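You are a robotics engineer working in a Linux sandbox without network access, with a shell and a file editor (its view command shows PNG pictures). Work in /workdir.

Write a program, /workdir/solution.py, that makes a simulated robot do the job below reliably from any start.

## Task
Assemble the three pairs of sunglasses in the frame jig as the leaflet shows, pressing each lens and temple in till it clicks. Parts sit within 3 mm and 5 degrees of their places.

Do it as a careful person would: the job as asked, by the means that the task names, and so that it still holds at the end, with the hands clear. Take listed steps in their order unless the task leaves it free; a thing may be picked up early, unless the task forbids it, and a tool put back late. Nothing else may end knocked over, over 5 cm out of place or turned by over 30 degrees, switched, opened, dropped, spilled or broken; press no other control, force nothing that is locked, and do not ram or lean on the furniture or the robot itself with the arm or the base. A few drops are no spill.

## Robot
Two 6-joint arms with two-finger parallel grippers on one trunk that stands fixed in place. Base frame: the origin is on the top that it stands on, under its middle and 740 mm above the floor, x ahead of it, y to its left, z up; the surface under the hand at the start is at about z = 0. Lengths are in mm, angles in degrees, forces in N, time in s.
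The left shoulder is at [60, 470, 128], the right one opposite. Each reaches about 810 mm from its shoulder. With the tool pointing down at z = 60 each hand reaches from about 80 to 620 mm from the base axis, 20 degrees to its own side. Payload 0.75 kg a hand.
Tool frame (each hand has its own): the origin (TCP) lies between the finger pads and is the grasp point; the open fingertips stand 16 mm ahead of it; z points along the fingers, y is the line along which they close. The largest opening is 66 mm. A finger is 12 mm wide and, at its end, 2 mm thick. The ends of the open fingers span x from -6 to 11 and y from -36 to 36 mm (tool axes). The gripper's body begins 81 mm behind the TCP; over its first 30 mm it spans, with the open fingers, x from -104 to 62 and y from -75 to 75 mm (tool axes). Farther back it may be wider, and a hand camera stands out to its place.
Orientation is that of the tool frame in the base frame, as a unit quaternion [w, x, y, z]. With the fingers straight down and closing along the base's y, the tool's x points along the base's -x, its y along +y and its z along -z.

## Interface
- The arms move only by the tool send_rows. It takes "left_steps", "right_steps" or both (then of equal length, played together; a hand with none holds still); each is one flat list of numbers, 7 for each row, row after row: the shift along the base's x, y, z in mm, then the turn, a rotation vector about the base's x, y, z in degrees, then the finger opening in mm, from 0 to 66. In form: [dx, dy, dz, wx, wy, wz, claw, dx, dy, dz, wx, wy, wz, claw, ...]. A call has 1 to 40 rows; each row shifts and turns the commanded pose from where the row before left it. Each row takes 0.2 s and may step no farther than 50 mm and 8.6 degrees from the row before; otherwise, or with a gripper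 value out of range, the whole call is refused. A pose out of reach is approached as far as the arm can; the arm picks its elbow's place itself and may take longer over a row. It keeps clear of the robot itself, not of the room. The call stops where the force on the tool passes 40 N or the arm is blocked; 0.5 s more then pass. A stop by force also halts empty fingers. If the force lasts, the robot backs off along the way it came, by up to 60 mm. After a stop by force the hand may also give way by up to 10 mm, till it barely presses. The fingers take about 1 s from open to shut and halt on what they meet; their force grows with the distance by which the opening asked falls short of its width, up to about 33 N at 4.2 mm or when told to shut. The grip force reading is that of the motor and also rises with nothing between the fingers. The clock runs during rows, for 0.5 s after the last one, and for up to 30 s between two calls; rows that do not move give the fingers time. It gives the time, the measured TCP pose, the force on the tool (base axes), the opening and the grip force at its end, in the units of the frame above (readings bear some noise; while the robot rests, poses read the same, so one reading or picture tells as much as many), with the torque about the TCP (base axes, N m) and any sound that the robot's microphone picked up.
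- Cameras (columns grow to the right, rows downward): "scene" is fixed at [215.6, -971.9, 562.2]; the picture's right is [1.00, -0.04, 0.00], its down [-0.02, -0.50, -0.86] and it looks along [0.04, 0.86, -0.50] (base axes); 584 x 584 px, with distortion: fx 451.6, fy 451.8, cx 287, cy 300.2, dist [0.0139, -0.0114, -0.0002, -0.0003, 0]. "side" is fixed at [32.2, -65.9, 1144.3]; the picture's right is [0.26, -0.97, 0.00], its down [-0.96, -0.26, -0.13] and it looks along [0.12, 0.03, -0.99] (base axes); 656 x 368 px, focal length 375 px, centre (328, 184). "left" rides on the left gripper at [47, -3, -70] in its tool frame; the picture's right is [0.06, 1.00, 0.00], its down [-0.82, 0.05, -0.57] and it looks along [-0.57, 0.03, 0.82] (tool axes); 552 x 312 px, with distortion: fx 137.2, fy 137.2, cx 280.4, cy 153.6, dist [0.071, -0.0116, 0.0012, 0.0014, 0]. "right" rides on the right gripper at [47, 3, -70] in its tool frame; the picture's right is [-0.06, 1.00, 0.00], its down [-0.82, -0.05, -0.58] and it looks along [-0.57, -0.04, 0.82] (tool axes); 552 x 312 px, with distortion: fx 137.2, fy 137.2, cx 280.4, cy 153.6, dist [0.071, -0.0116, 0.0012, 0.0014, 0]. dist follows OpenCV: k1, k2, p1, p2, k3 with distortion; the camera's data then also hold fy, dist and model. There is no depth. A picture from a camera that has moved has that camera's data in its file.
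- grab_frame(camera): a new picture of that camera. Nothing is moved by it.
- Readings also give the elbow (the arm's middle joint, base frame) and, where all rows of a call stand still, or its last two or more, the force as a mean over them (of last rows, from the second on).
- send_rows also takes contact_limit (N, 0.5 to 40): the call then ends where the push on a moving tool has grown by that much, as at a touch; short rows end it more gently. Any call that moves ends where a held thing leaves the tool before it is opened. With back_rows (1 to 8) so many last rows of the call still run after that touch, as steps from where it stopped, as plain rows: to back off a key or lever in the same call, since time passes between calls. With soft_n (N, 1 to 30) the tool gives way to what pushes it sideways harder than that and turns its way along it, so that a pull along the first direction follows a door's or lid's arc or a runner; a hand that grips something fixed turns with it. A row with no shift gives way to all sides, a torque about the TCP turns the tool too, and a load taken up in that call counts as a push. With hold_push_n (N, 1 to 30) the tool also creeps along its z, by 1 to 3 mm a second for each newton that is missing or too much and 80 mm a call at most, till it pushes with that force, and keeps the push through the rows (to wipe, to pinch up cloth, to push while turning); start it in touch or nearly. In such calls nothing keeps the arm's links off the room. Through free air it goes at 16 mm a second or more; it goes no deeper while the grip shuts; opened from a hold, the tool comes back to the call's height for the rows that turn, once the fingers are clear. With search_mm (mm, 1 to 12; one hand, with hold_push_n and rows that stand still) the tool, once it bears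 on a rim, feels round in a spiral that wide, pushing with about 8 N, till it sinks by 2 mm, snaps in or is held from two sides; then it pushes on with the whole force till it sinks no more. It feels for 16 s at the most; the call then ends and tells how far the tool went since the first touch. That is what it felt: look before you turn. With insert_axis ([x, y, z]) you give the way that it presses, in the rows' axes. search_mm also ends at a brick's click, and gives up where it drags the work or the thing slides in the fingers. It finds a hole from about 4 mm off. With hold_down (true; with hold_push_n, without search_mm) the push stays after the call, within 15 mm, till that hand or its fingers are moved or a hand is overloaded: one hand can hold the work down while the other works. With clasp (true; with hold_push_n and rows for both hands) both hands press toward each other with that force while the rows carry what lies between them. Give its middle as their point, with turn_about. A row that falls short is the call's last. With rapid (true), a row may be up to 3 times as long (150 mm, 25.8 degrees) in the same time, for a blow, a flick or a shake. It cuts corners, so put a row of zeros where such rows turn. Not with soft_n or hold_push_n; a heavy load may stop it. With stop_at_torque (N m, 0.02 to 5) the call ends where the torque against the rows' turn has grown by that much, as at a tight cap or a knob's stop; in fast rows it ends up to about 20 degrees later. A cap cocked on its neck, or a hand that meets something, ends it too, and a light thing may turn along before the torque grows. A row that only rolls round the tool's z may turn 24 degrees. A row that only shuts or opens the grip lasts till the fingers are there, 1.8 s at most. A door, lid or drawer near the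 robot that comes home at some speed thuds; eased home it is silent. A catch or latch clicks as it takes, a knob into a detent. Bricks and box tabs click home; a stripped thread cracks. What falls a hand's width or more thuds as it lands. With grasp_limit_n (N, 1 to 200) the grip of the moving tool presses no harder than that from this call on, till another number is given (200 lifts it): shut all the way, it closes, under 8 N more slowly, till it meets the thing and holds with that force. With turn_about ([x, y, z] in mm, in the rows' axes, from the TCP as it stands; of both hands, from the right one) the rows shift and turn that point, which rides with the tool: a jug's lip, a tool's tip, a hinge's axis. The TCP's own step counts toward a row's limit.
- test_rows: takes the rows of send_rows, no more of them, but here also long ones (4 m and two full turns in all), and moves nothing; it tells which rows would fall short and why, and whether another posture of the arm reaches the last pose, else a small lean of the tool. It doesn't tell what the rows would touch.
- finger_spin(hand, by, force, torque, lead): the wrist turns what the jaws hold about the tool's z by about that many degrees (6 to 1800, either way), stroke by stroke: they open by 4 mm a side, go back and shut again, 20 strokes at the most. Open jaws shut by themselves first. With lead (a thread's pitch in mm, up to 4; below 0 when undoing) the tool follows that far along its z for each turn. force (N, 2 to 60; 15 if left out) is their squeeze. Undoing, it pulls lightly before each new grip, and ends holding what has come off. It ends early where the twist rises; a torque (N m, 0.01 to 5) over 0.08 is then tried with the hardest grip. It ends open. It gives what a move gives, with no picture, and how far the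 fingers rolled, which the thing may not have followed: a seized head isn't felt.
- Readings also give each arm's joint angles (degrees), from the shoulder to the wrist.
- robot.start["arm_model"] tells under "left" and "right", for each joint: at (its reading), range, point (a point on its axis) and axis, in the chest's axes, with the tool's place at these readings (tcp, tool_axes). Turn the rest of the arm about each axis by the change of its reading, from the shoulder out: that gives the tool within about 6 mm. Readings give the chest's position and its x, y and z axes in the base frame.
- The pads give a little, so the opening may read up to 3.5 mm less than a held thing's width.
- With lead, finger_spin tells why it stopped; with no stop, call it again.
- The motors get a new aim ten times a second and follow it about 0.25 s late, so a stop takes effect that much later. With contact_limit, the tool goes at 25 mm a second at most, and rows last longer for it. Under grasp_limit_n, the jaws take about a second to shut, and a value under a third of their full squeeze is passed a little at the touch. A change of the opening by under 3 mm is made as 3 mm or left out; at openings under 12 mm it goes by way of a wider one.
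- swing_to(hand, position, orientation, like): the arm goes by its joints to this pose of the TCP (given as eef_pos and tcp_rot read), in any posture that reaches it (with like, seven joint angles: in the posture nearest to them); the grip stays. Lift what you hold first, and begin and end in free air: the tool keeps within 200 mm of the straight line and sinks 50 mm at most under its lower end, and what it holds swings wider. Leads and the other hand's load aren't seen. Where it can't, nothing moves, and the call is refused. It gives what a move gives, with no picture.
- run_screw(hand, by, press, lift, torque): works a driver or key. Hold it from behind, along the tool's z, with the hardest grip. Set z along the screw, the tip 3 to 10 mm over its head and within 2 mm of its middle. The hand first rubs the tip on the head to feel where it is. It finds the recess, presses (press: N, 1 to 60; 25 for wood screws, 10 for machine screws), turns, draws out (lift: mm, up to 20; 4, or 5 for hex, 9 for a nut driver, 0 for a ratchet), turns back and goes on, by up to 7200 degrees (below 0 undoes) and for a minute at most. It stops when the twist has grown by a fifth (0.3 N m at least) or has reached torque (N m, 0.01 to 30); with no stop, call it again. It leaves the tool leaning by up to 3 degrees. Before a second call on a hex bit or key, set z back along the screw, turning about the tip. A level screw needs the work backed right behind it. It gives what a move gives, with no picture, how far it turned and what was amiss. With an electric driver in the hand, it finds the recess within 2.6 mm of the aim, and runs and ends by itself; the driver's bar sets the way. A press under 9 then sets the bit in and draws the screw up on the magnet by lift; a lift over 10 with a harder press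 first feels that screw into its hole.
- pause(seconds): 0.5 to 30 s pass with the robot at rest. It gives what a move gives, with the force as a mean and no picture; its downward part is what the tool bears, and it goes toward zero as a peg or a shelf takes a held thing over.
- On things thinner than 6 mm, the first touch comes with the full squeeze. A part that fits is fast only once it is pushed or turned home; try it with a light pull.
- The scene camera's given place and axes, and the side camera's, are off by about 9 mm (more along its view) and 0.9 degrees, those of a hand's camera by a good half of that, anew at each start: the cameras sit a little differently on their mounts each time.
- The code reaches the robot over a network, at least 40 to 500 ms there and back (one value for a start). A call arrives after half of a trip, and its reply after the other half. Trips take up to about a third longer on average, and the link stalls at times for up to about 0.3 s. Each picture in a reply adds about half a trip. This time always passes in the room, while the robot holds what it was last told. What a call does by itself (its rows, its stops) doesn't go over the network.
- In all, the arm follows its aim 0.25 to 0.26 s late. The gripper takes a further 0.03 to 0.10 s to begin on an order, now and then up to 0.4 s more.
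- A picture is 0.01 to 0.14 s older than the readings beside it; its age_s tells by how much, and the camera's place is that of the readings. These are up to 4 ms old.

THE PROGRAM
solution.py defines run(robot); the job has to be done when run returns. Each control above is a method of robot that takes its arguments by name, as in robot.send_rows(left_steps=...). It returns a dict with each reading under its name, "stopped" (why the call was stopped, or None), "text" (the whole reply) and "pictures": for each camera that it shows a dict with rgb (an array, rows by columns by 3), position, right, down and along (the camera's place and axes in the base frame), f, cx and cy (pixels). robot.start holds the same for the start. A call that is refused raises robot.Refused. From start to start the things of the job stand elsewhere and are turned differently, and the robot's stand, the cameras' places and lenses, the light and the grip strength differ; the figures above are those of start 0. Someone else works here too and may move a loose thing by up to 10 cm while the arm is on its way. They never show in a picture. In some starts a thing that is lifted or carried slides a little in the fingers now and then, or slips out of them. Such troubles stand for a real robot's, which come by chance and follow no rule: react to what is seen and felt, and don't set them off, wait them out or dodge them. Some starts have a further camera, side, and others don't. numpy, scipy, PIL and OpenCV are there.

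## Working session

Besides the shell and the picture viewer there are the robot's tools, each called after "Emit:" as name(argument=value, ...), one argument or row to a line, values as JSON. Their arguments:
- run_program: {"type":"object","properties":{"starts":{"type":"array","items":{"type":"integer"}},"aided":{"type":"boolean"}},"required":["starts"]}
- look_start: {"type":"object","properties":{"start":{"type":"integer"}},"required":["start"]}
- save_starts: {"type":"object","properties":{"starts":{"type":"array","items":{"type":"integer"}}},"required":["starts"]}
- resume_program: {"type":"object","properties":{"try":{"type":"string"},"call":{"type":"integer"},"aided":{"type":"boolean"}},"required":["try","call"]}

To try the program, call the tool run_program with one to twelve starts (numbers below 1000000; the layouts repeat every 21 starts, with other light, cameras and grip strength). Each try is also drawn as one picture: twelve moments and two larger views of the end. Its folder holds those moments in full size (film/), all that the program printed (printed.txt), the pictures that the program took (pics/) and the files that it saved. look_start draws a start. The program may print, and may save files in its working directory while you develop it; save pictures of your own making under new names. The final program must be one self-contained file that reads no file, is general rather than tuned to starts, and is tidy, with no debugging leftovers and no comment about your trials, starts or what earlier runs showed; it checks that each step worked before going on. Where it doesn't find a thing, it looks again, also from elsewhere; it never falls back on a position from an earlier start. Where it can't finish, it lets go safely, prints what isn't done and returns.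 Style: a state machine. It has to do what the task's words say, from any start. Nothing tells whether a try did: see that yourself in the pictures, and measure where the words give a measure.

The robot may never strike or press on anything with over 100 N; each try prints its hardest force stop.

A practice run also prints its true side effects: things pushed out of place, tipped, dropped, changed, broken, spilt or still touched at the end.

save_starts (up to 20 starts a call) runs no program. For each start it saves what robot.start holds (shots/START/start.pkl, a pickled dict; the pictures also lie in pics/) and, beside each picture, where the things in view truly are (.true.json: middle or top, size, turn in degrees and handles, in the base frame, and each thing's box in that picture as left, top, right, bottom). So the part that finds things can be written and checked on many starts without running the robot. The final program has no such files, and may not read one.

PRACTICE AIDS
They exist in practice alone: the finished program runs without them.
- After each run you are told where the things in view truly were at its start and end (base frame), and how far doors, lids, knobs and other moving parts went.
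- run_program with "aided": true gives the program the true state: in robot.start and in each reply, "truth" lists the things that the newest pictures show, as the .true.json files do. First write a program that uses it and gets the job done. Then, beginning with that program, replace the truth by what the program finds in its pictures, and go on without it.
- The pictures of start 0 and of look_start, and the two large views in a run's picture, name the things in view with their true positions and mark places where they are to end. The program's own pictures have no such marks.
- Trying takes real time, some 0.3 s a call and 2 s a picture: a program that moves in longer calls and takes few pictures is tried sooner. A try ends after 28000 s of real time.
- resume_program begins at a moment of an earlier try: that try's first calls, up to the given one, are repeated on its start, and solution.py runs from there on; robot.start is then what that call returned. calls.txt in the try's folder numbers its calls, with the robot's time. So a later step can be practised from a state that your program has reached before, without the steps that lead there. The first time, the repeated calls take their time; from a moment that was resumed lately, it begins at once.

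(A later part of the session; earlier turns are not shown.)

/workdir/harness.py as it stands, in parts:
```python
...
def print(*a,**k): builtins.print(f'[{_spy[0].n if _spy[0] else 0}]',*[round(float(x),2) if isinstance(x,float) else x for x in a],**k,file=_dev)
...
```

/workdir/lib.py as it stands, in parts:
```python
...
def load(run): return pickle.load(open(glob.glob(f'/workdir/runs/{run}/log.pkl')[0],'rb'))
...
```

Emit:
run_program(
  starts=[200,201,202,203,204,205,206,207,208,209,210,211],
)

```text
start 200: the program ran to its end; ended at 1651 s after 967 calls; force stops 2, the hardest at 40 N; side effects: none; picture: runs/058_start200/film.png
truly, at the start (base frame, mm): black sunglass front middle [134.0, 172.0, 6.0], turned -56.0 degrees; brown sunglass front middle [363.0, 168.0, 18.0], turned -159.0 degrees; red sunglass front middle [358.0, 62.0, 18.0], turned 170.0 degrees; green left-hand lens middle [430.0, -143.0, 25.0], turned -90.0 degrees; green right-hand lens middle [430.0, -217.0, 25.0], turned -90.0 degrees; orange left-hand lens middle [278.0, -143.0, 25.0], turned -90.0 degrees; orange right-hand lens middle [278.0, -217.0, 25.0], turned -90.0 degrees; grey left-hand lens middle [354.0, -143.0, 25.0], turned -90.0 degrees; grey right-hand lens middle [354.0, -217.0, 25.0], turned -90.0 degrees; black left-hand plug-in temple middle [426.0, -393.0, 4.0], turned -100.0 degrees; black right-hand plug-in temple middle [513.0, -407.0, 4.0], turned -129.0 degrees; brown left-hand plug-in temple middle [141.0, -112.0, 4.0], turned -28.0 degrees; brown right-hand plug-in temple middle [142.0, -268.0, 3.0], turned -58.0 degrees; red left-hand plug-in temple middle [326.0, -456.0, 4.0], turned 79.0 degrees; red right-hand plug-in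 temple middle [486.0, -301.0, 7.0], turned -2.0 degrees; lens rest middle [355.0, -180.0, 12.0], turned -90.0 degrees
truly, at the end (base frame, mm): black sunglass front middle [276.0, 19.0, 18.0], turned -90.0 degrees; brown sunglass front middle [355.0, 20.0, 18.0], turned -90.0 degrees; red sunglass front middle [436.0, 20.0, 18.0], turned -90.0 degrees; green left-hand lens middle [275.0, 54.0, 15.0], turned -90.0 degrees; green right-hand lens middle [275.0, -15.0, 15.0], turned -90.0 degrees; orange left-hand lens middle [354.0, 55.0, 15.0], turned -90.0 degrees; orange right-hand lens middle [354.0, -15.0, 15.0], turned -90.0 degrees; grey left-hand lens middle [435.0, 55.0, 15.0], turned -90.0 degrees; grey right-hand lens middle [435.0, -15.0, 15.0], turned -90.0 degrees; black left-hand plug-in temple middle [271.0, 80.0, 92.0], turned -92.0 degrees; black right-hand plug-in temple middle [271.0, -41.0, 92.0], turned -89.0 degrees; brown left-hand plug-in temple middle [350.0, 80.0, 92.0], turned -90.0 degrees; brown right-hand plug-in temple middle [351.0, -41.0, 92.0], turned -89.0 degrees; red left-hand plug-in temple middle [431.0, 80.0, 92.0], turned -90.0 degrees; red right-hand plug-in temple middle [431.0, -40.0, 92.0], turned -90.0 degrees; temple holder middle [372.0, -323.0, 17.0], turned -89.0 degrees
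All three pairs are assembled.
Setbacks on the way: a lens does not click; the fingers did not get hold of a lens; the fingers did not get hold of a lens; the right arm was stopped on its way.

start 201: the program ran to its end; ended at 1812 s after 875 calls; force stops 0; side effects: none; picture: runs/058_start201/film.png
truly, at the start (base frame, mm): black sunglass front middle [336.0, 223.0, 12.0], turned -175.0 degrees; brown sunglass front middle [459.0, -67.0, 18.0], turned 54.0 degrees; red sunglass front middle [339.0, -4.0, 22.0], turned -79.0 degrees; green left-hand lens middle [430.0, -243.0, 25.0], turned -90.0 degrees; green right-hand lens middle [430.0, -317.0, 25.0], turned -90.0 degrees; orange left-hand lens middle [278.0, -243.0, 25.0], turned -90.0 degrees; orange right-hand lens middle [278.0, -317.0, 25.0], turned -90.0 degrees; grey left-hand lens middle [354.0, -243.0, 25.0], turned -90.0 degrees; grey right-hand lens middle [354.0, -317.0, 25.0], turned -90.0 degrees; black left-hand plug-in temple middle [393.0, -531.0, 4.0], turned -143.0 degrees; black right-hand plug-in temple middle [559.0, -460.0, 3.0], turned -67.0 degrees; brown left-hand plug-in temple middle [247.0, -463.0, 4.0], turned 144.0 degrees; brown right-hand plug-in temple middle [530.0, -334.0, 5.0], turned -61.0 degrees; red left-hand plug-in temple middle [229.0, -161.0, 14.0], turned 89.0 degrees; red right-hand plug-in temple middle [248.0, -382.0, 8.0], turned 118.0 degrees; spacer collar middle [415.0, 470.0, 8.0], turned -90.0 degrees
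truly, at the end (base frame, mm): black sunglass front middle [275.0, -81.0, 18.0], turned -90.0 degrees; brown sunglass front middle [356.0, -81.0, 18.0], turned -90.0 degrees; red sunglass front middle [435.0, -81.0, 18.0], turned -90.0 degrees; green left-hand lens middle [274.0, -46.0, 15.0], turned -89.0 degrees; green right-hand lens middle [275.0, -115.0, 15.0], turned -90.0 degrees; orange left-hand lens middle [355.0, -46.0, 15.0], turned -90.0 degrees; orange right-hand lens middle [355.0, -115.0, 15.0], turned -90.0 degrees; grey left-hand lens middle [434.0, -46.0, 15.0], turned -91.0 degrees; grey right-hand lens middle [434.0, -115.0, 15.0], turned -89.0 degrees; black left-hand plug-in temple middle [270.0, -20.0, 92.0], turned -92.0 degrees; black right-hand plug-in temple middle [271.0, -141.0, 92.0], turned -90.0 degrees; brown left-hand plug-in temple middle [351.0, -20.0, 92.0], turned -92.0 degrees; brown right-hand plug-in temple middle [351.0, -141.0, 92.0], turned -88.0 degrees; red left-hand plug-in temple middle [430.0, -21.0, 92.0], turned -89.0 degrees; red right-hand plug-in temple middle [430.0, -141.0, 92.0], turned -89.0 degrees; new felt wheel middle [305.0, 440.0, 10.0], turned -90.0 degrees
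All three pairs are assembled.

start 202: the program ran to its end; ended at 1534 s after 940 calls; force stops 0; side effects: none; picture: runs/058_start202/film.png
truly, at the start (base frame, mm): black sunglass front middle [475.0, 343.0, 17.0], turned 21.0 degrees; brown sunglass front middle [350.0, 21.0, 18.0], turned 17.0 degrees; red sunglass front middle [261.0, 323.0, 23.0], turned -65.0 degrees; green left-hand lens middle [411.0, -132.0, 25.0], turned -90.0 degrees; green right-hand lens middle [411.0, -206.0, 25.0], turned -90.0 degrees; orange left-hand lens middle [259.0, -132.0, 25.0], turned -90.0 degrees; orange right-hand lens middle [259.0, -205.0, 25.0], turned -90.0 degrees; grey left-hand lens middle [335.0, -132.0, 25.0], turned -90.0 degrees; grey right-hand lens middle [335.0, -206.0, 25.0], turned -90.0 degrees; black left-hand plug-in temple middle [494.0, 22.0, 11.0], turned 15.0 degrees; black right-hand plug-in temple middle [536.0, -304.0, 3.0], turned -149.0 degrees; brown left-hand plug-in temple middle [536.0, -380.0, 6.0], turned 42.0 degrees; brown right-hand plug-in temple middle [517.0, -145.0, 3.0], turned 151.0 degrees; red left-hand plug-in temple middle [372.0, -409.0, 4.0], turned 32.0 degrees; red right-hand plug-in temple middle [309.0, -412.0, 3.0], turned 42.0 degrees; lens rest middle [336.0, -169.0, 12.0], turned -90.0 degrees
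truly, at the end (base frame, mm): black sunglass front middle [276.0, 19.0, 18.0], turned -90.0 degrees; brown sunglass front middle [356.0, 20.0, 18.0], turned -90.0 degrees; red sunglass front middle [435.0, 19.0, 18.0], turned -90.0 degrees; green left-hand lens middle [275.0, 54.0, 15.0], turned -90.0 degrees; green right-hand lens middle [275.0, -15.0, 15.0], turned -90.0 degrees; orange left-hand lens middle [355.0, 54.0, 15.0], turned -90.0 degrees; orange right-hand lens middle [355.0, -15.0, 15.0], turned -91.0 degrees; grey left-hand lens middle [434.0, 54.0, 15.0], turned -90.0 degrees; grey right-hand lens middle [434.0, -15.0, 15.0], turned -90.0 degrees; black left-hand plug-in temple middle [271.0, 80.0, 92.0], turned -92.0 degrees; black right-hand plug-in temple middle [271.0, -41.0, 92.0], turned -90.0 degrees; brown left-hand plug-in temple middle [351.0, 80.0, 92.0], turned -92.0 degrees; brown right-hand plug-in temple middle [351.0, -41.0, 92.0], turned -89.0 degrees; red left-hand plug-in temple middle [430.0, 80.0, 92.0], turned -90.0 degrees; red right-hand plug-in temple middle [430.0, -41.0, 92.0], turned -90.0 degrees; temple holder middle [326.0, -328.0, 17.0], turned -98.0 degrees
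All three pairs are assembled.
Setbacks on the way: the right arm finds no free way.

start 203: the program ran to its end; ended at 1638 s after 817 calls; force stops 0; side effects: none; picture: runs/058_start203/film.png
truly, at the start (base frame, mm): black sunglass front middle [204.0, 132.0, 6.0], turned 92.0 degrees; brown sunglass front middle [384.0, 298.0, 24.0], turned -97.0 degrees; red sunglass front middle [340.0, 86.0, 23.0], turned -141.0 degrees; green left-hand lens middle [441.0, -142.0, 25.0], turned -91.0 degrees; green right-hand lens middle [440.0, -215.0, 25.0], turned -91.0 degrees; orange left-hand lens middle [289.0, -140.0, 25.0], turned -91.0 degrees; orange right-hand lens middle [288.0, -213.0, 25.0], turned -91.0 degrees; grey left-hand lens middle [365.0, -141.0, 25.0], turned -91.0 degrees; grey right-hand lens middle [364.0, -214.0, 25.0], turned -91.0 degrees; black left-hand plug-in temple middle [523.0, -371.0, 4.0], turned 98.0 degrees; black right-hand plug-in temple middle [233.0, -359.0, 3.0], turned -19.0 degrees; brown left-hand plug-in temple middle [161.0, -258.0, 4.0], turned 82.0 degrees; brown right-hand plug-in temple middle [149.0, -110.0, 3.0], turned 64.0 degrees; red left-hand plug-in temple middle [511.0, -216.0, 6.0], turned 42.0 degrees; red right-hand plug-in temple middle [336.0, -393.0, 3.0], turned 77.0 degrees; temple holder middle [375.0, -322.0, 17.0], turned -90.0 degrees
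truly, at the end (base frame, mm): black sunglass front middle [275.0, 20.0, 18.0], turned -90.0 degrees; brown sunglass front middle [355.0, 20.0, 18.0], turned -90.0 degrees; red sunglass front middle [435.0, 20.0, 18.0], turned -90.0 degrees; green left-hand lens middle [274.0, 54.0, 15.0], turned -90.0 degrees; green right-hand lens middle [274.0, -15.0, 15.0], turned -89.0 degrees; orange left-hand lens middle [354.0, 54.0, 15.0], turned -89.0 degrees; orange right-hand lens middle [355.0, -15.0, 15.0], turned -89.0 degrees; grey left-hand lens middle [434.0, 55.0, 15.0], turned -90.0 degrees; grey right-hand lens middle [435.0, -14.0, 15.0], turned -90.0 degrees; black left-hand plug-in temple middle [270.0, 80.0, 92.0], turned -90.0 degrees; black right-hand plug-in temple middle [270.0, -41.0, 92.0], turned -90.0 degrees; brown left-hand plug-in temple middle [350.0, 81.0, 92.0], turned -92.0 degrees; brown right-hand plug-in temple middle [351.0, -41.0, 92.0], turned -90.0 degrees; red left-hand plug-in temple middle [430.0, 81.0, 92.0], turned -92.0 degrees; red right-hand plug-in temple middle [431.0, -40.0, 92.0], turned -90.0 degrees; temple holder middle [375.0, -322.0, 17.0], turned -90.0 degrees
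All three pairs are assembled.

start 204: the program ran to its end; ended at 1588 s after 884 calls; force stops 0; side effects: none; picture: runs/058_start204/film.png
truly, at the start (base frame, mm): black sunglass front middle [334.0, -17.0, 18.0], turned -97.0 degrees; brown sunglass front middle [332.0, 335.0, 19.0], turned 139.0 degrees; red sunglass front middle [157.0, 144.0, 10.0], turned -150.0 degrees; green left-hand lens middle [430.0, -143.0, 25.0], turned -90.0 degrees; green right-hand lens middle [430.0, -217.0, 25.0], turned -90.0 degrees; orange left-hand lens middle [278.0, -143.0, 25.0], turned -90.0 degrees; orange right-hand lens middle [278.0, -217.0, 25.0], turned -90.0 degrees; grey left-hand lens middle [354.0, -143.0, 25.0], turned -90.0 degrees; grey right-hand lens middle [354.0, -217.0, 25.0], turned -90.0 degrees; black left-hand plug-in temple middle [140.0, -217.0, 4.0], turned -158.0 degrees; black right-hand plug-in temple middle [383.0, -302.0, 38.0], turned 9.0 degrees; brown left-hand plug-in temple middle [531.0, -286.0, 4.0], turned -61.0 degrees; brown right-hand plug-in temple middle [462.0, -460.0, 3.0], turned 100.0 degrees; red left-hand plug-in temple middle [203.0, -41.0, 4.0], turned -48.0 degrees; red right-hand plug-in temple middle [507.0, -415.0, 3.0], turned 66.0 degrees; lens rest middle [355.0, -180.0, 12.0], turned -90.0 degrees
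truly, at the end (base frame, mm): black sunglass front middle [276.0, 19.0, 18.0], turned -90.0 degrees; brown sunglass front middle [355.0, 20.0, 18.0], turned -90.0 degrees; red sunglass front middle [435.0, 19.0, 18.0], turned -90.0 degrees; green left-hand lens middle [275.0, 54.0, 15.0], turned -90.0 degrees; green right-hand lens middle [275.0, -15.0, 15.0], turned -90.0 degrees; orange left-hand lens middle [354.0, 55.0, 15.0], turned -90.0 degrees; orange right-hand lens middle [355.0, -15.0, 15.0], turned -90.0 degrees; grey left-hand lens middle [434.0, 54.0, 15.0], turned -90.0 degrees; grey right-hand lens middle [435.0, -15.0, 15.0], turned -90.0 degrees; black left-hand plug-in temple middle [270.0, 80.0, 92.0], turned -92.0 degrees; black right-hand plug-in temple middle [271.0, -41.0, 92.0], turned -88.0 degrees; brown left-hand plug-in temple middle [350.0, 80.0, 92.0], turned -90.0 degrees; brown right-hand plug-in temple middle [351.0, -41.0, 92.0], turned -88.0 degrees; red left-hand plug-in temple middle [430.0, 80.0, 92.0], turned -92.0 degrees; red right-hand plug-in temple middle [431.0, -41.0, 92.0], turned -90.0 degrees; temple holder middle [375.0, -322.0, 17.0], turned -90.0 degrees
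All three pairs are assembled.

start 205: the program ran to its end; ended at 1471 s after 831 calls; force stops 0; side effects: none; picture: runs/058_start205/film.png
truly, at the start (base frame, mm): black sunglass front middle [314.0, -20.0, 18.0], turned 50.0 degrees; brown sunglass front middle [335.0, 213.0, 22.0], turned -54.0 degrees; red sunglass front middle [224.0, 322.0, 15.0], turned -154.0 degrees; green left-hand lens middle [436.0, -146.0, 25.0], turned -92.0 degrees; green right-hand lens middle [434.0, -220.0, 25.0], turned -92.0 degrees; orange left-hand lens middle [284.0, -142.0, 25.0], turned -92.0 degrees; orange right-hand lens middle [282.0, -215.0, 25.0], turned -92.0 degrees; grey left-hand lens middle [360.0, -144.0, 25.0], turned -92.0 degrees; grey right-hand lens middle [358.0, -217.0, 25.0], turned -92.0 degrees; black left-hand plug-in temple middle [173.0, -347.0, 4.0], turned -132.0 degrees; black right-hand plug-in temple middle [165.0, -224.0, 3.0], turned 149.0 degrees; brown left-hand plug-in temple middle [139.0, -132.0, 4.0], turned -93.0 degrees; brown right-hand plug-in temple middle [298.0, -435.0, 3.0], turned 3.0 degrees; red left-hand plug-in temple middle [555.0, -256.0, 4.0], turned -49.0 degrees; red right-hand plug-in temple middle [212.0, -406.0, 3.0], turned 10.0 degrees; acrylic mirror middle [305.0, -638.0, 75.0], turned 0.0 degrees
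truly, at the end (base frame, mm): black sunglass front middle [275.0, 20.0, 18.0], turned -90.0 degrees; brown sunglass front middle [355.0, 19.0, 18.0], turned -90.0 degrees; red sunglass front middle [436.0, 19.0, 18.0], turned -90.0 degrees; green left-hand lens middle [274.0, 55.0, 15.0], turned -89.0 degrees; green right-hand lens middle [275.0, -15.0, 15.0], turned -90.0 degrees; orange left-hand lens middle [354.0, 54.0, 15.0], turned -90.0 degrees; orange right-hand lens middle [354.0, -15.0, 15.0], turned -90.0 degrees; grey left-hand lens middle [435.0, 54.0, 15.0], turned -90.0 degrees; grey right-hand lens middle [435.0, -15.0, 15.0], turned -90.0 degrees; black left-hand plug-in temple middle [270.0, 81.0, 92.0], turned -91.0 degrees; black right-hand plug-in temple middle [271.0, -41.0, 92.0], turned -87.0 degrees; brown left-hand plug-in temple middle [350.0, 80.0, 92.0], turned -92.0 degrees; brown right-hand plug-in temple middle [350.0, -41.0, 92.0], turned -91.0 degrees; red left-hand plug-in temple middle [431.0, 80.0, 92.0], turned -91.0 degrees; red right-hand plug-in temple middle [431.0, -41.0, 92.0], turned -90.0 degrees; temple holder middle [375.0, -322.0, 17.0], turned -90.0 degrees
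All three pairs are assembled.

start 206: the program ran to its end; ended at 1351 s after 846 calls; force stops 0; side effects: none; picture: runs/058_start206/film.png
truly, at the start (base frame, mm): black sunglass front middle [270.0, 288.0, 24.0], turned -14.0 degrees; brown sunglass front middle [266.0, 81.0, 24.0], turned 78.0 degrees; red sunglass front middle [448.0, 34.0, 18.0], turned 136.0 degrees; green left-hand lens middle [430.0, -143.0, 25.0], turned -90.0 degrees; green right-hand lens middle [430.0, -217.0, 25.0], turned -90.0 degrees; orange left-hand lens middle [278.0, -143.0, 25.0], turned -90.0 degrees; orange right-hand lens middle [278.0, -217.0, 25.0], turned -90.0 degrees; grey left-hand lens middle [354.0, -143.0, 25.0], turned -90.0 degrees; grey right-hand lens middle [354.0, -217.0, 25.0], turned -90.0 degrees; black left-hand plug-in temple middle [566.0, -265.0, 4.0], turned -139.0 degrees; black right-hand plug-in temple middle [270.0, -449.0, 3.0], turned 65.0 degrees; brown left-hand plug-in temple middle [86.0, -171.0, 4.0], turned -170.0 degrees; brown right-hand plug-in temple middle [210.0, -101.0, 3.0], turned -6.0 degrees; red left-hand plug-in temple middle [572.0, -381.0, 4.0], turned 129.0 degrees; red right-hand plug-in temple middle [503.0, -431.0, 3.0], turned -86.0 degrees; lens rest middle [355.0, -180.0, 12.0], turned -90.0 degrees
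truly, at the end (base frame, mm): black sunglass front middle [276.0, 21.0, 18.0], turned -90.0 degrees; brown sunglass front middle [355.0, 20.0, 18.0], turned -90.0 degrees; red sunglass front middle [436.0, 20.0, 18.0], turned -90.0 degrees; green left-hand lens middle [275.0, 55.0, 15.0], turned -90.0 degrees; green right-hand lens middle [275.0, -14.0, 15.0], turned -90.0 degrees; orange left-hand lens middle [354.0, 54.0, 15.0], turned -90.0 degrees; orange right-hand lens middle [355.0, -15.0, 15.0], turned -90.0 degrees; grey left-hand lens middle [435.0, 54.0, 15.0], turned -90.0 degrees; grey right-hand lens middle [435.0, -15.0, 15.0], turned -90.0 degrees; black left-hand plug-in temple middle [271.0, 81.0, 92.0], turned -93.0 degrees; black right-hand plug-in temple middle [271.0, -40.0, 92.0], turned -88.0 degrees; brown left-hand plug-in temple middle [350.0, 80.0, 92.0], turned -92.0 degrees; brown right-hand plug-in temple middle [351.0, -40.0, 92.0], turned -92.0 degrees; red left-hand plug-in temple middle [431.0, 80.0, 92.0], turned -91.0 degrees; red right-hand plug-in temple middle [431.0, -40.0, 92.0], turned -90.0 degrees; temple holder middle [375.0, -322.0, 17.0], turned -90.0 degrees
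All three pairs are assembled.

start 207: the program ran to its end; ended at 1640 s after 941 calls; force stops 0; side effects: none; picture: runs/058_start207/film.png
truly, at the start (base frame, mm): black sunglass front middle [230.0, 160.0, 21.0], turned -176.0 degrees; brown sunglass front middle [307.0, -10.0, 18.0], turned 48.0 degrees; red sunglass front middle [439.0, 5.0, 22.0], turned -90.0 degrees; green left-hand lens middle [418.0, -204.0, 25.0], turned -90.0 degrees; green right-hand lens middle [419.0, -278.0, 25.0], turned -90.0 degrees; orange left-hand lens middle [266.0, -205.0, 25.0], turned -90.0 degrees; orange right-hand lens middle [267.0, -279.0, 25.0], turned -90.0 degrees; grey left-hand lens middle [342.0, -205.0, 25.0], turned -90.0 degrees; grey right-hand lens middle [343.0, -278.0, 25.0], turned -90.0 degrees; black left-hand plug-in temple middle [354.0, -133.0, 4.0], turned 58.0 degrees; black right-hand plug-in temple middle [517.0, -310.0, 6.0], turned -121.0 degrees; brown left-hand plug-in temple middle [476.0, -108.0, 4.0], turned 138.0 degrees; brown right-hand plug-in temple middle [286.0, -487.0, 3.0], turned 25.0 degrees; red left-hand plug-in temple middle [193.0, -249.0, 4.0], turned -26.0 degrees; red right-hand plug-in temple middle [435.0, -401.0, 3.0], turned -48.0 degrees; temple holder middle [321.0, -387.0, 17.0], turned -93.0 degrees
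truly, at the end (base frame, mm): black sunglass front middle [275.0, -30.0, 18.0], turned -90.0 degrees; brown sunglass front middle [356.0, -30.0, 18.0], turned -90.0 degrees; red sunglass front middle [435.0, -31.0, 18.0], turned -90.0 degrees; green left-hand lens middle [274.0, 4.0, 15.0], turned -90.0 degrees; green right-hand lens middle [274.0, -65.0, 15.0], turned -89.0 degrees; orange left-hand lens middle [355.0, 5.0, 15.0], turned -90.0 degrees; orange right-hand lens middle [355.0, -65.0, 15.0], turned -90.0 degrees; grey left-hand lens middle [434.0, 4.0, 15.0], turned -90.0 degrees; grey right-hand lens middle [434.0, -65.0, 15.0], turned -91.0 degrees; black left-hand plug-in temple middle [270.0, 31.0, 92.0], turned -93.0 degrees; black right-hand plug-in temple middle [271.0, -90.0, 92.0], turned -92.0 degrees; brown left-hand plug-in temple middle [351.0, 31.0, 92.0], turned -92.0 degrees; brown right-hand plug-in temple middle [351.0, -90.0, 92.0], turned -88.0 degrees; red left-hand plug-in temple middle [430.0, 30.0, 92.0], turned -92.0 degrees; red right-hand plug-in temple middle [430.0, -91.0, 92.0], turned -89.0 degrees; temple holder middle [321.0, -387.0, 17.0], turned -93.0 degrees
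All three pairs are assembled.
Setbacks on the way: the right arm was stopped on its way; the right arm was stopped on its way.

start 208: the program ran to its end; ended at 1530 s after 791 calls; force stops 0; side effects: none; picture: runs/058_start208/film.png
truly, at the start (base frame, mm): black sunglass front middle [339.0, 26.0, 18.0], turned -20.0 degrees; brown sunglass front middle [241.0, 214.0, 24.0], turned -115.0 degrees; red sunglass front middle [362.0, 323.0, 11.0], turned 148.0 degrees; green left-hand lens middle [423.0, -133.0, 25.0], turned -85.0 degrees; green right-hand lens middle [430.0, -207.0, 25.0], turned -85.0 degrees; orange left-hand lens middle [272.0, -147.0, 25.0], turned -85.0 degrees; orange right-hand lens middle [278.0, -220.0, 25.0], turned -85.0 degrees; grey left-hand lens middle [347.0, -140.0, 25.0], turned -85.0 degrees; grey right-hand lens middle [354.0, -213.0, 25.0], turned -85.0 degrees; black left-hand plug-in temple middle [528.0, -353.0, 3.0], turned 120.0 degrees; black right-hand plug-in temple middle [148.0, -326.0, 3.0], turned -19.0 degrees; brown left-hand plug-in temple middle [124.0, -302.0, 6.0], turned 180.0 degrees; brown right-hand plug-in temple middle [213.0, -144.0, 6.0], turned -112.0 degrees; red left-hand plug-in temple middle [445.0, -384.0, 6.0], turned 62.0 degrees; red right-hand plug-in temple middle [544.0, -289.0, 3.0], turned 151.0 degrees; temple holder middle [375.0, -322.0, 17.0], turned -90.0 degrees
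truly, at the end (base frame, mm): black sunglass front middle [276.0, 19.0, 18.0], turned -90.0 degrees; brown sunglass front middle [355.0, 19.0, 18.0], turned -90.0 degrees; red sunglass front middle [435.0, 20.0, 18.0], turned -90.0 degrees; green left-hand lens middle [275.0, 54.0, 15.0], turned -90.0 degrees; green right-hand lens middle [275.0, -15.0, 15.0], turned -89.0 degrees; orange left-hand lens middle [354.0, 54.0, 15.0], turned -90.0 degrees; orange right-hand lens middle [355.0, -15.0, 15.0], turned -90.0 degrees; grey left-hand lens middle [434.0, 54.0, 15.0], turned -89.0 degrees; grey right-hand lens middle [435.0, -15.0, 15.0], turned -90.0 degrees; black left-hand plug-in temple middle [270.0, 80.0, 92.0], turned -92.0 degrees; black right-hand plug-in temple middle [271.0, -41.0, 92.0], turned -90.0 degrees; brown left-hand plug-in temple middle [350.0, 80.0, 92.0], turned -90.0 degrees; brown right-hand plug-in temple middle [351.0, -41.0, 92.0], turned -90.0 degrees; red left-hand plug-in temple middle [430.0, 80.0, 92.0], turned -92.0 degrees; red right-hand plug-in temple middle [431.0, -40.0, 92.0], turned -90.0 degrees; temple holder middle [375.0, -322.0, 17.0], turned -90.0 degrees
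All three pairs are assembled.

start 209: the program ran to its end; ended at 1555 s after 826 calls; force stops 1, the hardest at 40 N; side effects: none; picture: runs/058_start209/film.png
truly, at the start (base frame, mm): black sunglass front middle [189.0, 75.0, 13.0], turned 143.0 degrees; brown sunglass front middle [422.0, 171.0, 11.0], turned -8.0 degrees; red sunglass front middle [460.0, 357.0, 12.0], turned 151.0 degrees; green left-hand lens middle [420.0, -150.0, 25.0], turned -93.0 degrees; green right-hand lens middle [417.0, -223.0, 25.0], turned -93.0 degrees; orange left-hand lens middle [268.0, -142.0, 25.0], turned -93.0 degrees; orange right-hand lens middle [265.0, -216.0, 25.0], turned -93.0 degrees; grey left-hand lens middle [344.0, -146.0, 25.0], turned -93.0 degrees; grey right-hand lens middle [341.0, -219.0, 25.0], turned -93.0 degrees; black left-hand plug-in temple middle [436.0, -405.0, 4.0], turned 68.0 degrees; black right-hand plug-in temple middle [247.0, -297.0, 8.0], turned 134.0 degrees; brown left-hand plug-in temple middle [484.0, -70.0, 4.0], turned 144.0 degrees; brown right-hand plug-in temple middle [553.0, -285.0, 3.0], turned 156.0 degrees; red left-hand plug-in temple middle [271.0, -334.0, 4.0], turned -31.0 degrees; red right-hand plug-in temple middle [198.0, -208.0, 3.0], turned -44.0 degrees; cotton mop middle [415.0, 490.0, 9.0], turned -90.0 degrees
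truly, at the end (base frame, mm): black sunglass front middle [275.0, 19.0, 18.0], turned -90.0 degrees; brown sunglass front middle [356.0, 20.0, 18.0], turned -90.0 degrees; red sunglass front middle [435.0, 20.0, 18.0], turned -90.0 degrees; green left-hand lens middle [274.0, 54.0, 15.0], turned -90.0 degrees; green right-hand lens middle [274.0, -15.0, 15.0], turned -90.0 degrees; orange left-hand lens middle [355.0, 55.0, 15.0], turned -90.0 degrees; orange right-hand lens middle [355.0, -15.0, 15.0], turned -90.0 degrees; grey left-hand lens middle [434.0, 54.0, 15.0], turned -90.0 degrees; grey right-hand lens middle [435.0, -15.0, 15.0], turned -90.0 degrees; black left-hand plug-in temple middle [270.0, 80.0, 92.0], turned -90.0 degrees; black right-hand plug-in temple middle [271.0, -40.0, 92.0], turned -91.0 degrees; brown left-hand plug-in temple middle [351.0, 81.0, 92.0], turned -93.0 degrees; brown right-hand plug-in temple middle [351.0, -40.0, 92.0], turned -90.0 degrees; red left-hand plug-in temple middle [430.0, 80.0, 92.0], turned -91.0 degrees; red right-hand plug-in temple middle [431.0, -40.0, 92.0], turned -92.0 degrees; temple holder middle [375.0, -322.0, 17.0], turned -90.0 degrees
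All three pairs are assembled.

start 210: the program ran to its end; ended at 1574 s after 956 calls; force stops 0; side effects: none; picture: runs/058_start210/film.png
truly, at the start (base frame, mm): black sunglass front middle [256.0, 337.0, 16.0], turned 17.0 degrees; brown sunglass front middle [348.0, -28.0, 22.0], turned 28.0 degrees; red sunglass front middle [319.0, 95.0, 24.0], turned -21.0 degrees; green left-hand lens middle [430.0, -143.0, 25.0], turned -90.0 degrees; green right-hand lens middle [430.0, -217.0, 25.0], turned -90.0 degrees; orange left-hand lens middle [278.0, -143.0, 25.0], turned -90.0 degrees; orange right-hand lens middle [278.0, -217.0, 25.0], turned -90.0 degrees; grey left-hand lens middle [354.0, -143.0, 25.0], turned -90.0 degrees; grey right-hand lens middle [354.0, -217.0, 25.0], turned -90.0 degrees; black left-hand plug-in temple middle [110.0, -263.0, 4.0], turned -69.0 degrees; black right-hand plug-in temple middle [515.0, -427.0, 3.0], turned -87.0 degrees; brown left-hand plug-in temple middle [589.0, -312.0, 4.0], turned -61.0 degrees; brown right-hand plug-in temple middle [192.0, -120.0, 3.0], turned -80.0 degrees; red left-hand plug-in temple middle [267.0, -455.0, 4.0], turned -86.0 degrees; red right-hand plug-in temple middle [486.0, -351.0, 4.0], turned -19.0 degrees; sunglasses leaflet middle [595.0, 40.0, 133.0], turned -89.0 degrees
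truly, at the end (base frame, mm): black sunglass front middle [275.0, 19.0, 18.0], turned -90.0 degrees; brown sunglass front middle [355.0, 20.0, 18.0], turned -90.0 degrees; red sunglass front middle [435.0, 19.0, 18.0], turned -90.0 degrees; green left-hand lens middle [274.0, 54.0, 15.0], turned -90.0 degrees; green right-hand lens middle [274.0, -15.0, 15.0], turned -90.0 degrees; orange left-hand lens middle [354.0, 55.0, 15.0], turned -90.0 degrees; orange right-hand lens middle [354.0, -14.0, 15.0], turned -89.0 degrees; grey left-hand lens middle [434.0, 54.0, 15.0], turned -90.0 degrees; grey right-hand lens middle [434.0, -15.0, 15.0], turned -91.0 degrees; black left-hand plug-in temple middle [270.0, 80.0, 92.0], turned -91.0 degrees; black right-hand plug-in temple middle [270.0, -41.0, 92.0], turned -88.0 degrees; brown left-hand plug-in temple middle [350.0, 81.0, 92.0], turned -92.0 degrees; brown right-hand plug-in temple middle [351.0, -39.0, 92.0], turned -91.0 degrees; red left-hand plug-in temple middle [430.0, 80.0, 92.0], turned -92.0 degrees; red right-hand plug-in temple middle [431.0, -39.0, 92.0], turned -95.0 degrees; temple holder middle [375.0, -322.0, 17.0], turned -90.0 degrees
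All three pairs are assembled.

start 211: the program ran to its end; ended at 1595 s after 997 calls; force stops 0; side effects: none; picture: runs/058_start211/film.png
truly, at the start (base frame, mm): black sunglass front middle [201.0, 43.0, 6.0], turned -98.0 degrees; brown sunglass front middle [230.0, 237.0, 10.0], turned 113.0 degrees; red sunglass front middle [322.0, 81.0, 21.0], turned -89.0 degrees; green left-hand lens middle [430.0, -193.0, 25.0], turned -90.0 degrees; green right-hand lens middle [430.0, -267.0, 25.0], turned -90.0 degrees; orange left-hand lens middle [278.0, -193.0, 25.0], turned -90.0 degrees; orange right-hand lens middle [278.0, -267.0, 25.0], turned -90.0 degrees; grey left-hand lens middle [354.0, -193.0, 25.0], turned -90.0 degrees; grey right-hand lens middle [354.0, -267.0, 25.0], turned -90.0 degrees; black left-hand plug-in temple middle [288.0, -459.0, 4.0], turned 37.0 degrees; black right-hand plug-in temple middle [606.0, -361.0, 3.0], turned 133.0 degrees; brown left-hand plug-in temple middle [220.0, -390.0, 4.0], turned 110.0 degrees; brown right-hand plug-in temple middle [283.0, -483.0, 2.0], turned -93.0 degrees; red left-hand plug-in temple middle [231.0, -100.0, 7.0], turned -68.0 degrees; red right-hand plug-in temple middle [94.0, -134.0, 3.0], turned -56.0 degrees; cotton mop middle [415.0, 440.0, 9.0], turned -90.0 degrees
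truly, at the end (base frame, mm): black sunglass front middle [275.0, -30.0, 18.0], turned -90.0 degrees; brown sunglass front middle [355.0, -30.0, 18.0], turned -90.0 degrees; red sunglass front middle [435.0, -30.0, 18.0], turned -90.0 degrees; green left-hand lens middle [274.0, 5.0, 15.0], turned -90.0 degrees; green right-hand lens middle [274.0, -65.0, 15.0], turned -91.0 degrees; orange left-hand lens middle [354.0, 5.0, 15.0], turned -89.0 degrees; orange right-hand lens middle [355.0, -65.0, 15.0], turned -90.0 degrees; grey left-hand lens middle [434.0, 5.0, 15.0], turned -90.0 degrees; grey right-hand lens middle [435.0, -65.0, 15.0], turned -90.0 degrees; black left-hand plug-in temple middle [270.0, 30.0, 92.0], turned -90.0 degrees; black right-hand plug-in temple middle [270.0, -90.0, 92.0], turned -92.0 degrees; brown left-hand plug-in temple middle [350.0, 30.0, 92.0], turned -91.0 degrees; brown right-hand plug-in temple middle [351.0, -90.0, 92.0], turned -90.0 degrees; red left-hand plug-in temple middle [430.0, 31.0, 92.0], turned -91.0 degrees; red right-hand plug-in temple middle [431.0, -91.0, 92.0], turned -87.0 degrees; new felt wheel middle [305.0, 490.0, 10.0], turned -90.0 degrees
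All three pairs are assembled.
Setbacks on the way: the fingers did not get hold of a front; the left arm was stopped on its way; the right arm was stopped on its way; the fingers did not get hold of a temple.
```

```bash
cd /workdir && cp solution.py final_058.py && cp -r src src_v15; ls runs/058_start210 runs/058_start210/film | head -40; cat harness.py | head -80
```

```text
runs/058_start210:
calls.txt
film
film.png
pics
printed.txt
solution.py

runs/058_start210/film:
00_0s.png
01_35s.png
02_82s.png
03_161s.png
04_265s.png
05_368s.png
06_568s.png
07_777s.png
08_955s.png
09_1115s.png
10_1374s.png
11_1574s.png
"""dev only: logging wrapper; exec'd after the sources"""
import pickle,time,os,builtins,traceback
np.set_printoptions(precision=2,suppress=True,linewidth=200)
cv2.setNumThreads(1)
LOG=[]; _dev=open('dev.txt','w',buffering=1); _spy=[None]
def print(*a,**k): builtins.print(f'[{_spy[0].n if _spy[0] else 0}]',*[round(float(x),2) if isinstance(x,float) else x for x in a],**k,file=_dev)
class Spy:
    def __init__(s,robot,n=0): s.r=robot; s.start=robot.start; s.Refused=robot.Refused; s.n=n; s.truth=robot.start.get('truth'); s.t=robot.start.get('t',0); _spy[0]=s
    def __getattr__(s,k):
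        f=getattr(s.r,k)
        def g(**kw):
            r=f(**kw); s.n+=1; s.t=r.get('t',s.t)
            if r.get('truth'): s.truth=r['truth']
            if k!='grab_frame': LOG.append(dict(kind=k,n=s.n,kw=kw,r={a:b for a,b in r.items() if a!='pictures'}))
            extra=[l for l in r.get('text','').split('\n') if l and not l.startswith(('t:','left_','right_','chest','stops so far','left joints','right joints'))]
            if k!='grab_frame' and (r.get('stopped') or extra): print(f'   >> t={s.t}','|'.join(extra)[:170])
            return r
        return g
_look=Arm.look
def pack(s):
    d=dict(s.__dict__); d['rgb']=d['rgb'].astype(np.uint8); return d
def look(self,*a,**k):
    shot=_look(self,*a,**k); shot.n=self.robot.n
    pickle.dump(dict(side=self.side,shot=pack(shot),truth=self.robot.truth),open(f'shot_{shot.n}.pkl','wb')); return shot
Arm.look=look
def dump():
    pickle.dump(LOG,open('log.pkl','wb')); print('cpu',time.process_time(),'t',_spy[0].t)
```

View /workdir/runs/058_start210/film.png

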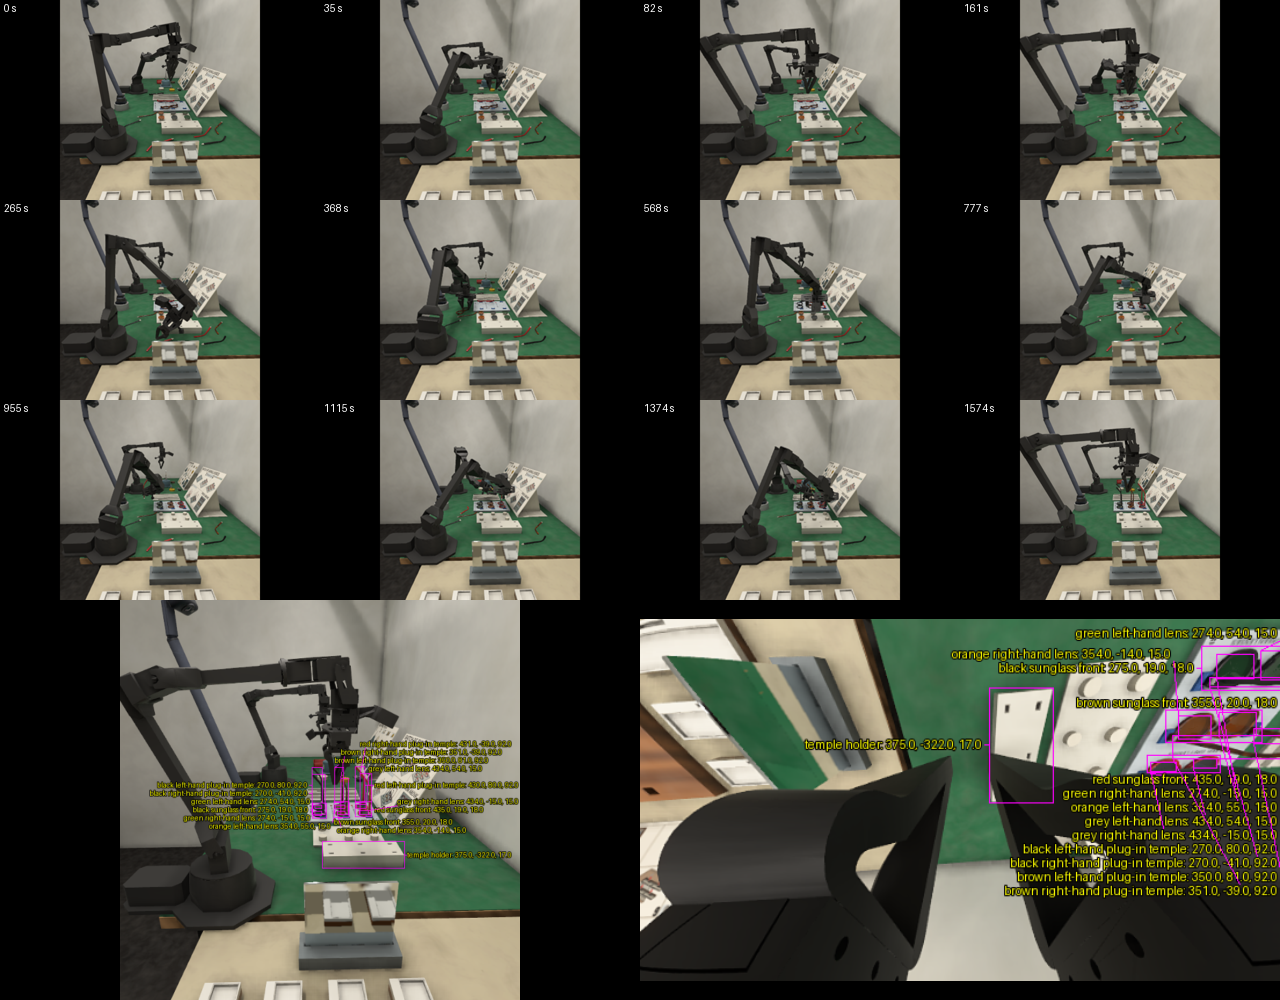

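```bash
cd /workdir && ls -d runs/05[0-7]* | tr '\n' ' '; cat lib.py | head -70; python - <<'EOF'
import pickle,glob
f=sorted(glob.glob('runs/052_*/shot_*.pkl'))[0]
d=pickle.load(open(f,'rb')); print(d['truth'][:2] if d['truth'] else None)
EOF
```

```text
runs/050_start82 runs/051_start66 runs/052_start104 runs/052_start84 runs/052_start86 runs/052_start88 runs/052_start91 runs/052_start92 runs/052_start93 runs/052_start95 runs/052_start97 runs/052_start98 runs/053_start104 runs/053_start84 runs/053_start85 runs/053_start86 runs/053_start87 runs/053_start89 runs/053_start91 runs/053_start92 runs/053_start95 runs/053_start97 runs/054_start87 runs/055_start95 runs/056_start105 runs/056_start106 runs/056_start107 runs/056_start108 runs/056_start109 runs/056_start110 runs/056_start111 runs/056_start112 runs/056_start113 runs/056_start114 runs/057_start111 runs/057_start112 runs/057_start113 runs/057_start114 runs/057_start115 runs/057_start116 runs/057_start117 runs/057_start118 runs/057_start119 runs/057_start120 runs/057_start121 runs/057_start122 import os,glob,pickle,time
os.environ.setdefault('OMP_NUM_THREADS','1'); os.environ.setdefault('OPENBLAS_NUM_THREADS','1')
_here=os.environ.get('SRC','/workdir/src')
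for _f in sorted(glob.glob(_here+'/*.py')): exec(compile(open(_f).read(),_f,'exec'))
np.set_printoptions(precision=2,suppress=True,linewidth=200)
cv2.setNumThreads(1)
def load(run): return pickle.load(open(glob.glob(f'/workdir/runs/{run}/log.pkl')[0],'rb'))
def draw(shot,items,s=3,crop=None,gamma=0.8):
    """items: (pieces,pose) or points"""
    im=cv2.resize((255*(shot.rgb[...,::-1]/255)**gamma).astype(np.uint8),None,fx=s,fy=s,interpolation=cv2.INTER_CUBIC)
    C=[(0,255,255),(255,0,255),(255,255,0),(0,128,255),(255,255,255)]; allp=[]
    for k,it in enumerate(items):
        P=silhouette(shot,it[0],it[1],2.0)[0] if isinstance(it,tuple) else np.reshape(it,(-1,3))
        uv=(shot.pixels(P)+0.5)*s-0.5; allp.append(uv)
        for u in uv:
            if np.abs(u).max()<1e4: cv2.circle(im,(int(u[0]*16),int(u[1]*16)),12,C[k%5],-1,cv2.LINE_AA,4)
    if crop:
        c=np.median(allp[0],0) if crop[0]<0 else None; w,h=abs(crop[0])*s,crop[1]*s
        if c is None: c=(allp[0].min(0)+allp[0].max(0))/2
        im=cv2.getRectSubPix(im,(int(w),int(h)),(float(np.round(c[0])),float(np.round(c[1]))))
    return im
from util import sheet,plot
def unpack(d):
    s=Shot.__new__(Shot); s.surface=None; s.__dict__.update(d); s.rgb=s.rgb.astype(np.float32); return s
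def shots(run):
    out=[]
    for e in load(run):
        if e['kind']=='shot': s=unpack(e['shot']); s.side=e['side']; s.truth=e['truth']; s.n=e['n']; out.append(s)
    return out
def ortho(shot,T,xs,ys,res=.15,gamma=.8,grid=10):
    """view of plane z=0 of frame T; x to the right, y up"""
    X,Y=np.meshgrid(np.arange(*xs,res),np.arange(ys[1],ys[0],-res)); P=carry(T,np.dstack([X,Y,0*X]))
    im=cv2.remap(shot.rgb,shot.pixels(P).astype(np.float32),None,cv2.INTER_CUBIC)
    im=np.ascontiguousarray((255*(np.clip(im[...,::-1],0,255)/255)**gamma).astype(np.uint8))
    if grid:
        for x in np.arange(np.ceil(xs[0]/grid)*grid,xs[1],grid):
            for y in np.arange(np.ceil(ys[0]/grid)*grid,ys[1],grid):
                cv2.circle(im,(int((x-xs[0])/res),int((ys[1]-y)/res)),3 if x==0 or y==0 else 1,(0,255,255),-1)
    return im
def mounts(run): e=load(run)[-1]; return dict(left=e['mounts'][0],right=e['mounts'][1]),e['T']
class Spy: pass
exec(open('/workdir/p_plain.py').read())
import traceback
def snap(run,k=-1):
    f=sorted(glob.glob(f'/workdir/runs/{run}/snap_*.pkl'),key=lambda f:int(f.split('_')[-1][:-4]))[k]
    return from_plain(pickle.load(open(f,'rb'))['obj'],None)

def shot_at(run,n):
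    d=pickle.load(open(glob.glob(f'/workdir/runs/{run}/shot_{n}.pkl')[0],'rb')); s=unpack(d['shot']); s.side=d['side']; s.truth=d['truth']; return s
def shot_ids(run): return sorted(int(f.split('_')[-1][:-4]) for f in glob.glob(f'/workdir/runs/{run}/shot_*.pkl'))
def label(im,t): return cv2.putText(np.ascontiguousarray(im),str(t),(5,22),0,.7,(0,255,255),2)
def show(ims,cols=2,out='v/a.png'):
    if os.path.exists(out): os.remove(out)
    sheet(ims,out,cols,1,False)
def pic(s,k=1.4,g=.75): return cv2.resize((255*(s.rgb[...,::-1]/255)**g).astype(np.uint8),None,fx=k,fy=k,interpolation=cv2.INTER_CUBIC)
def snap_at(run,n):
    fs=sorted(int(f.split('_')[-1][:-4]) for f in glob.glob(f'/workdir/runs/{run}/snap_*.pkl')); job=snap(run,max(i for i,k in enumerate(fs) if k<=n))
    for p in job.room.parts: p.set_side(p.side)
    return job
[{'name': 'black sunglass front', 'centre': [189.0, 75.0, 13.0], 'size': [141.0, 47.0, 12.0], 'yaw': 143.0, 'tilt': 6, 'foot_top_z': [0.0, 27.0]}, {'name': 'brown sunglass front', 'centre': [422.0, 171.0, 11.0], 'size': [141.0, 47.0, 12.0], 'yaw': -8.0, 'tilt': 8, 'foot_top_z': [-1.0, 23.0]}]
```

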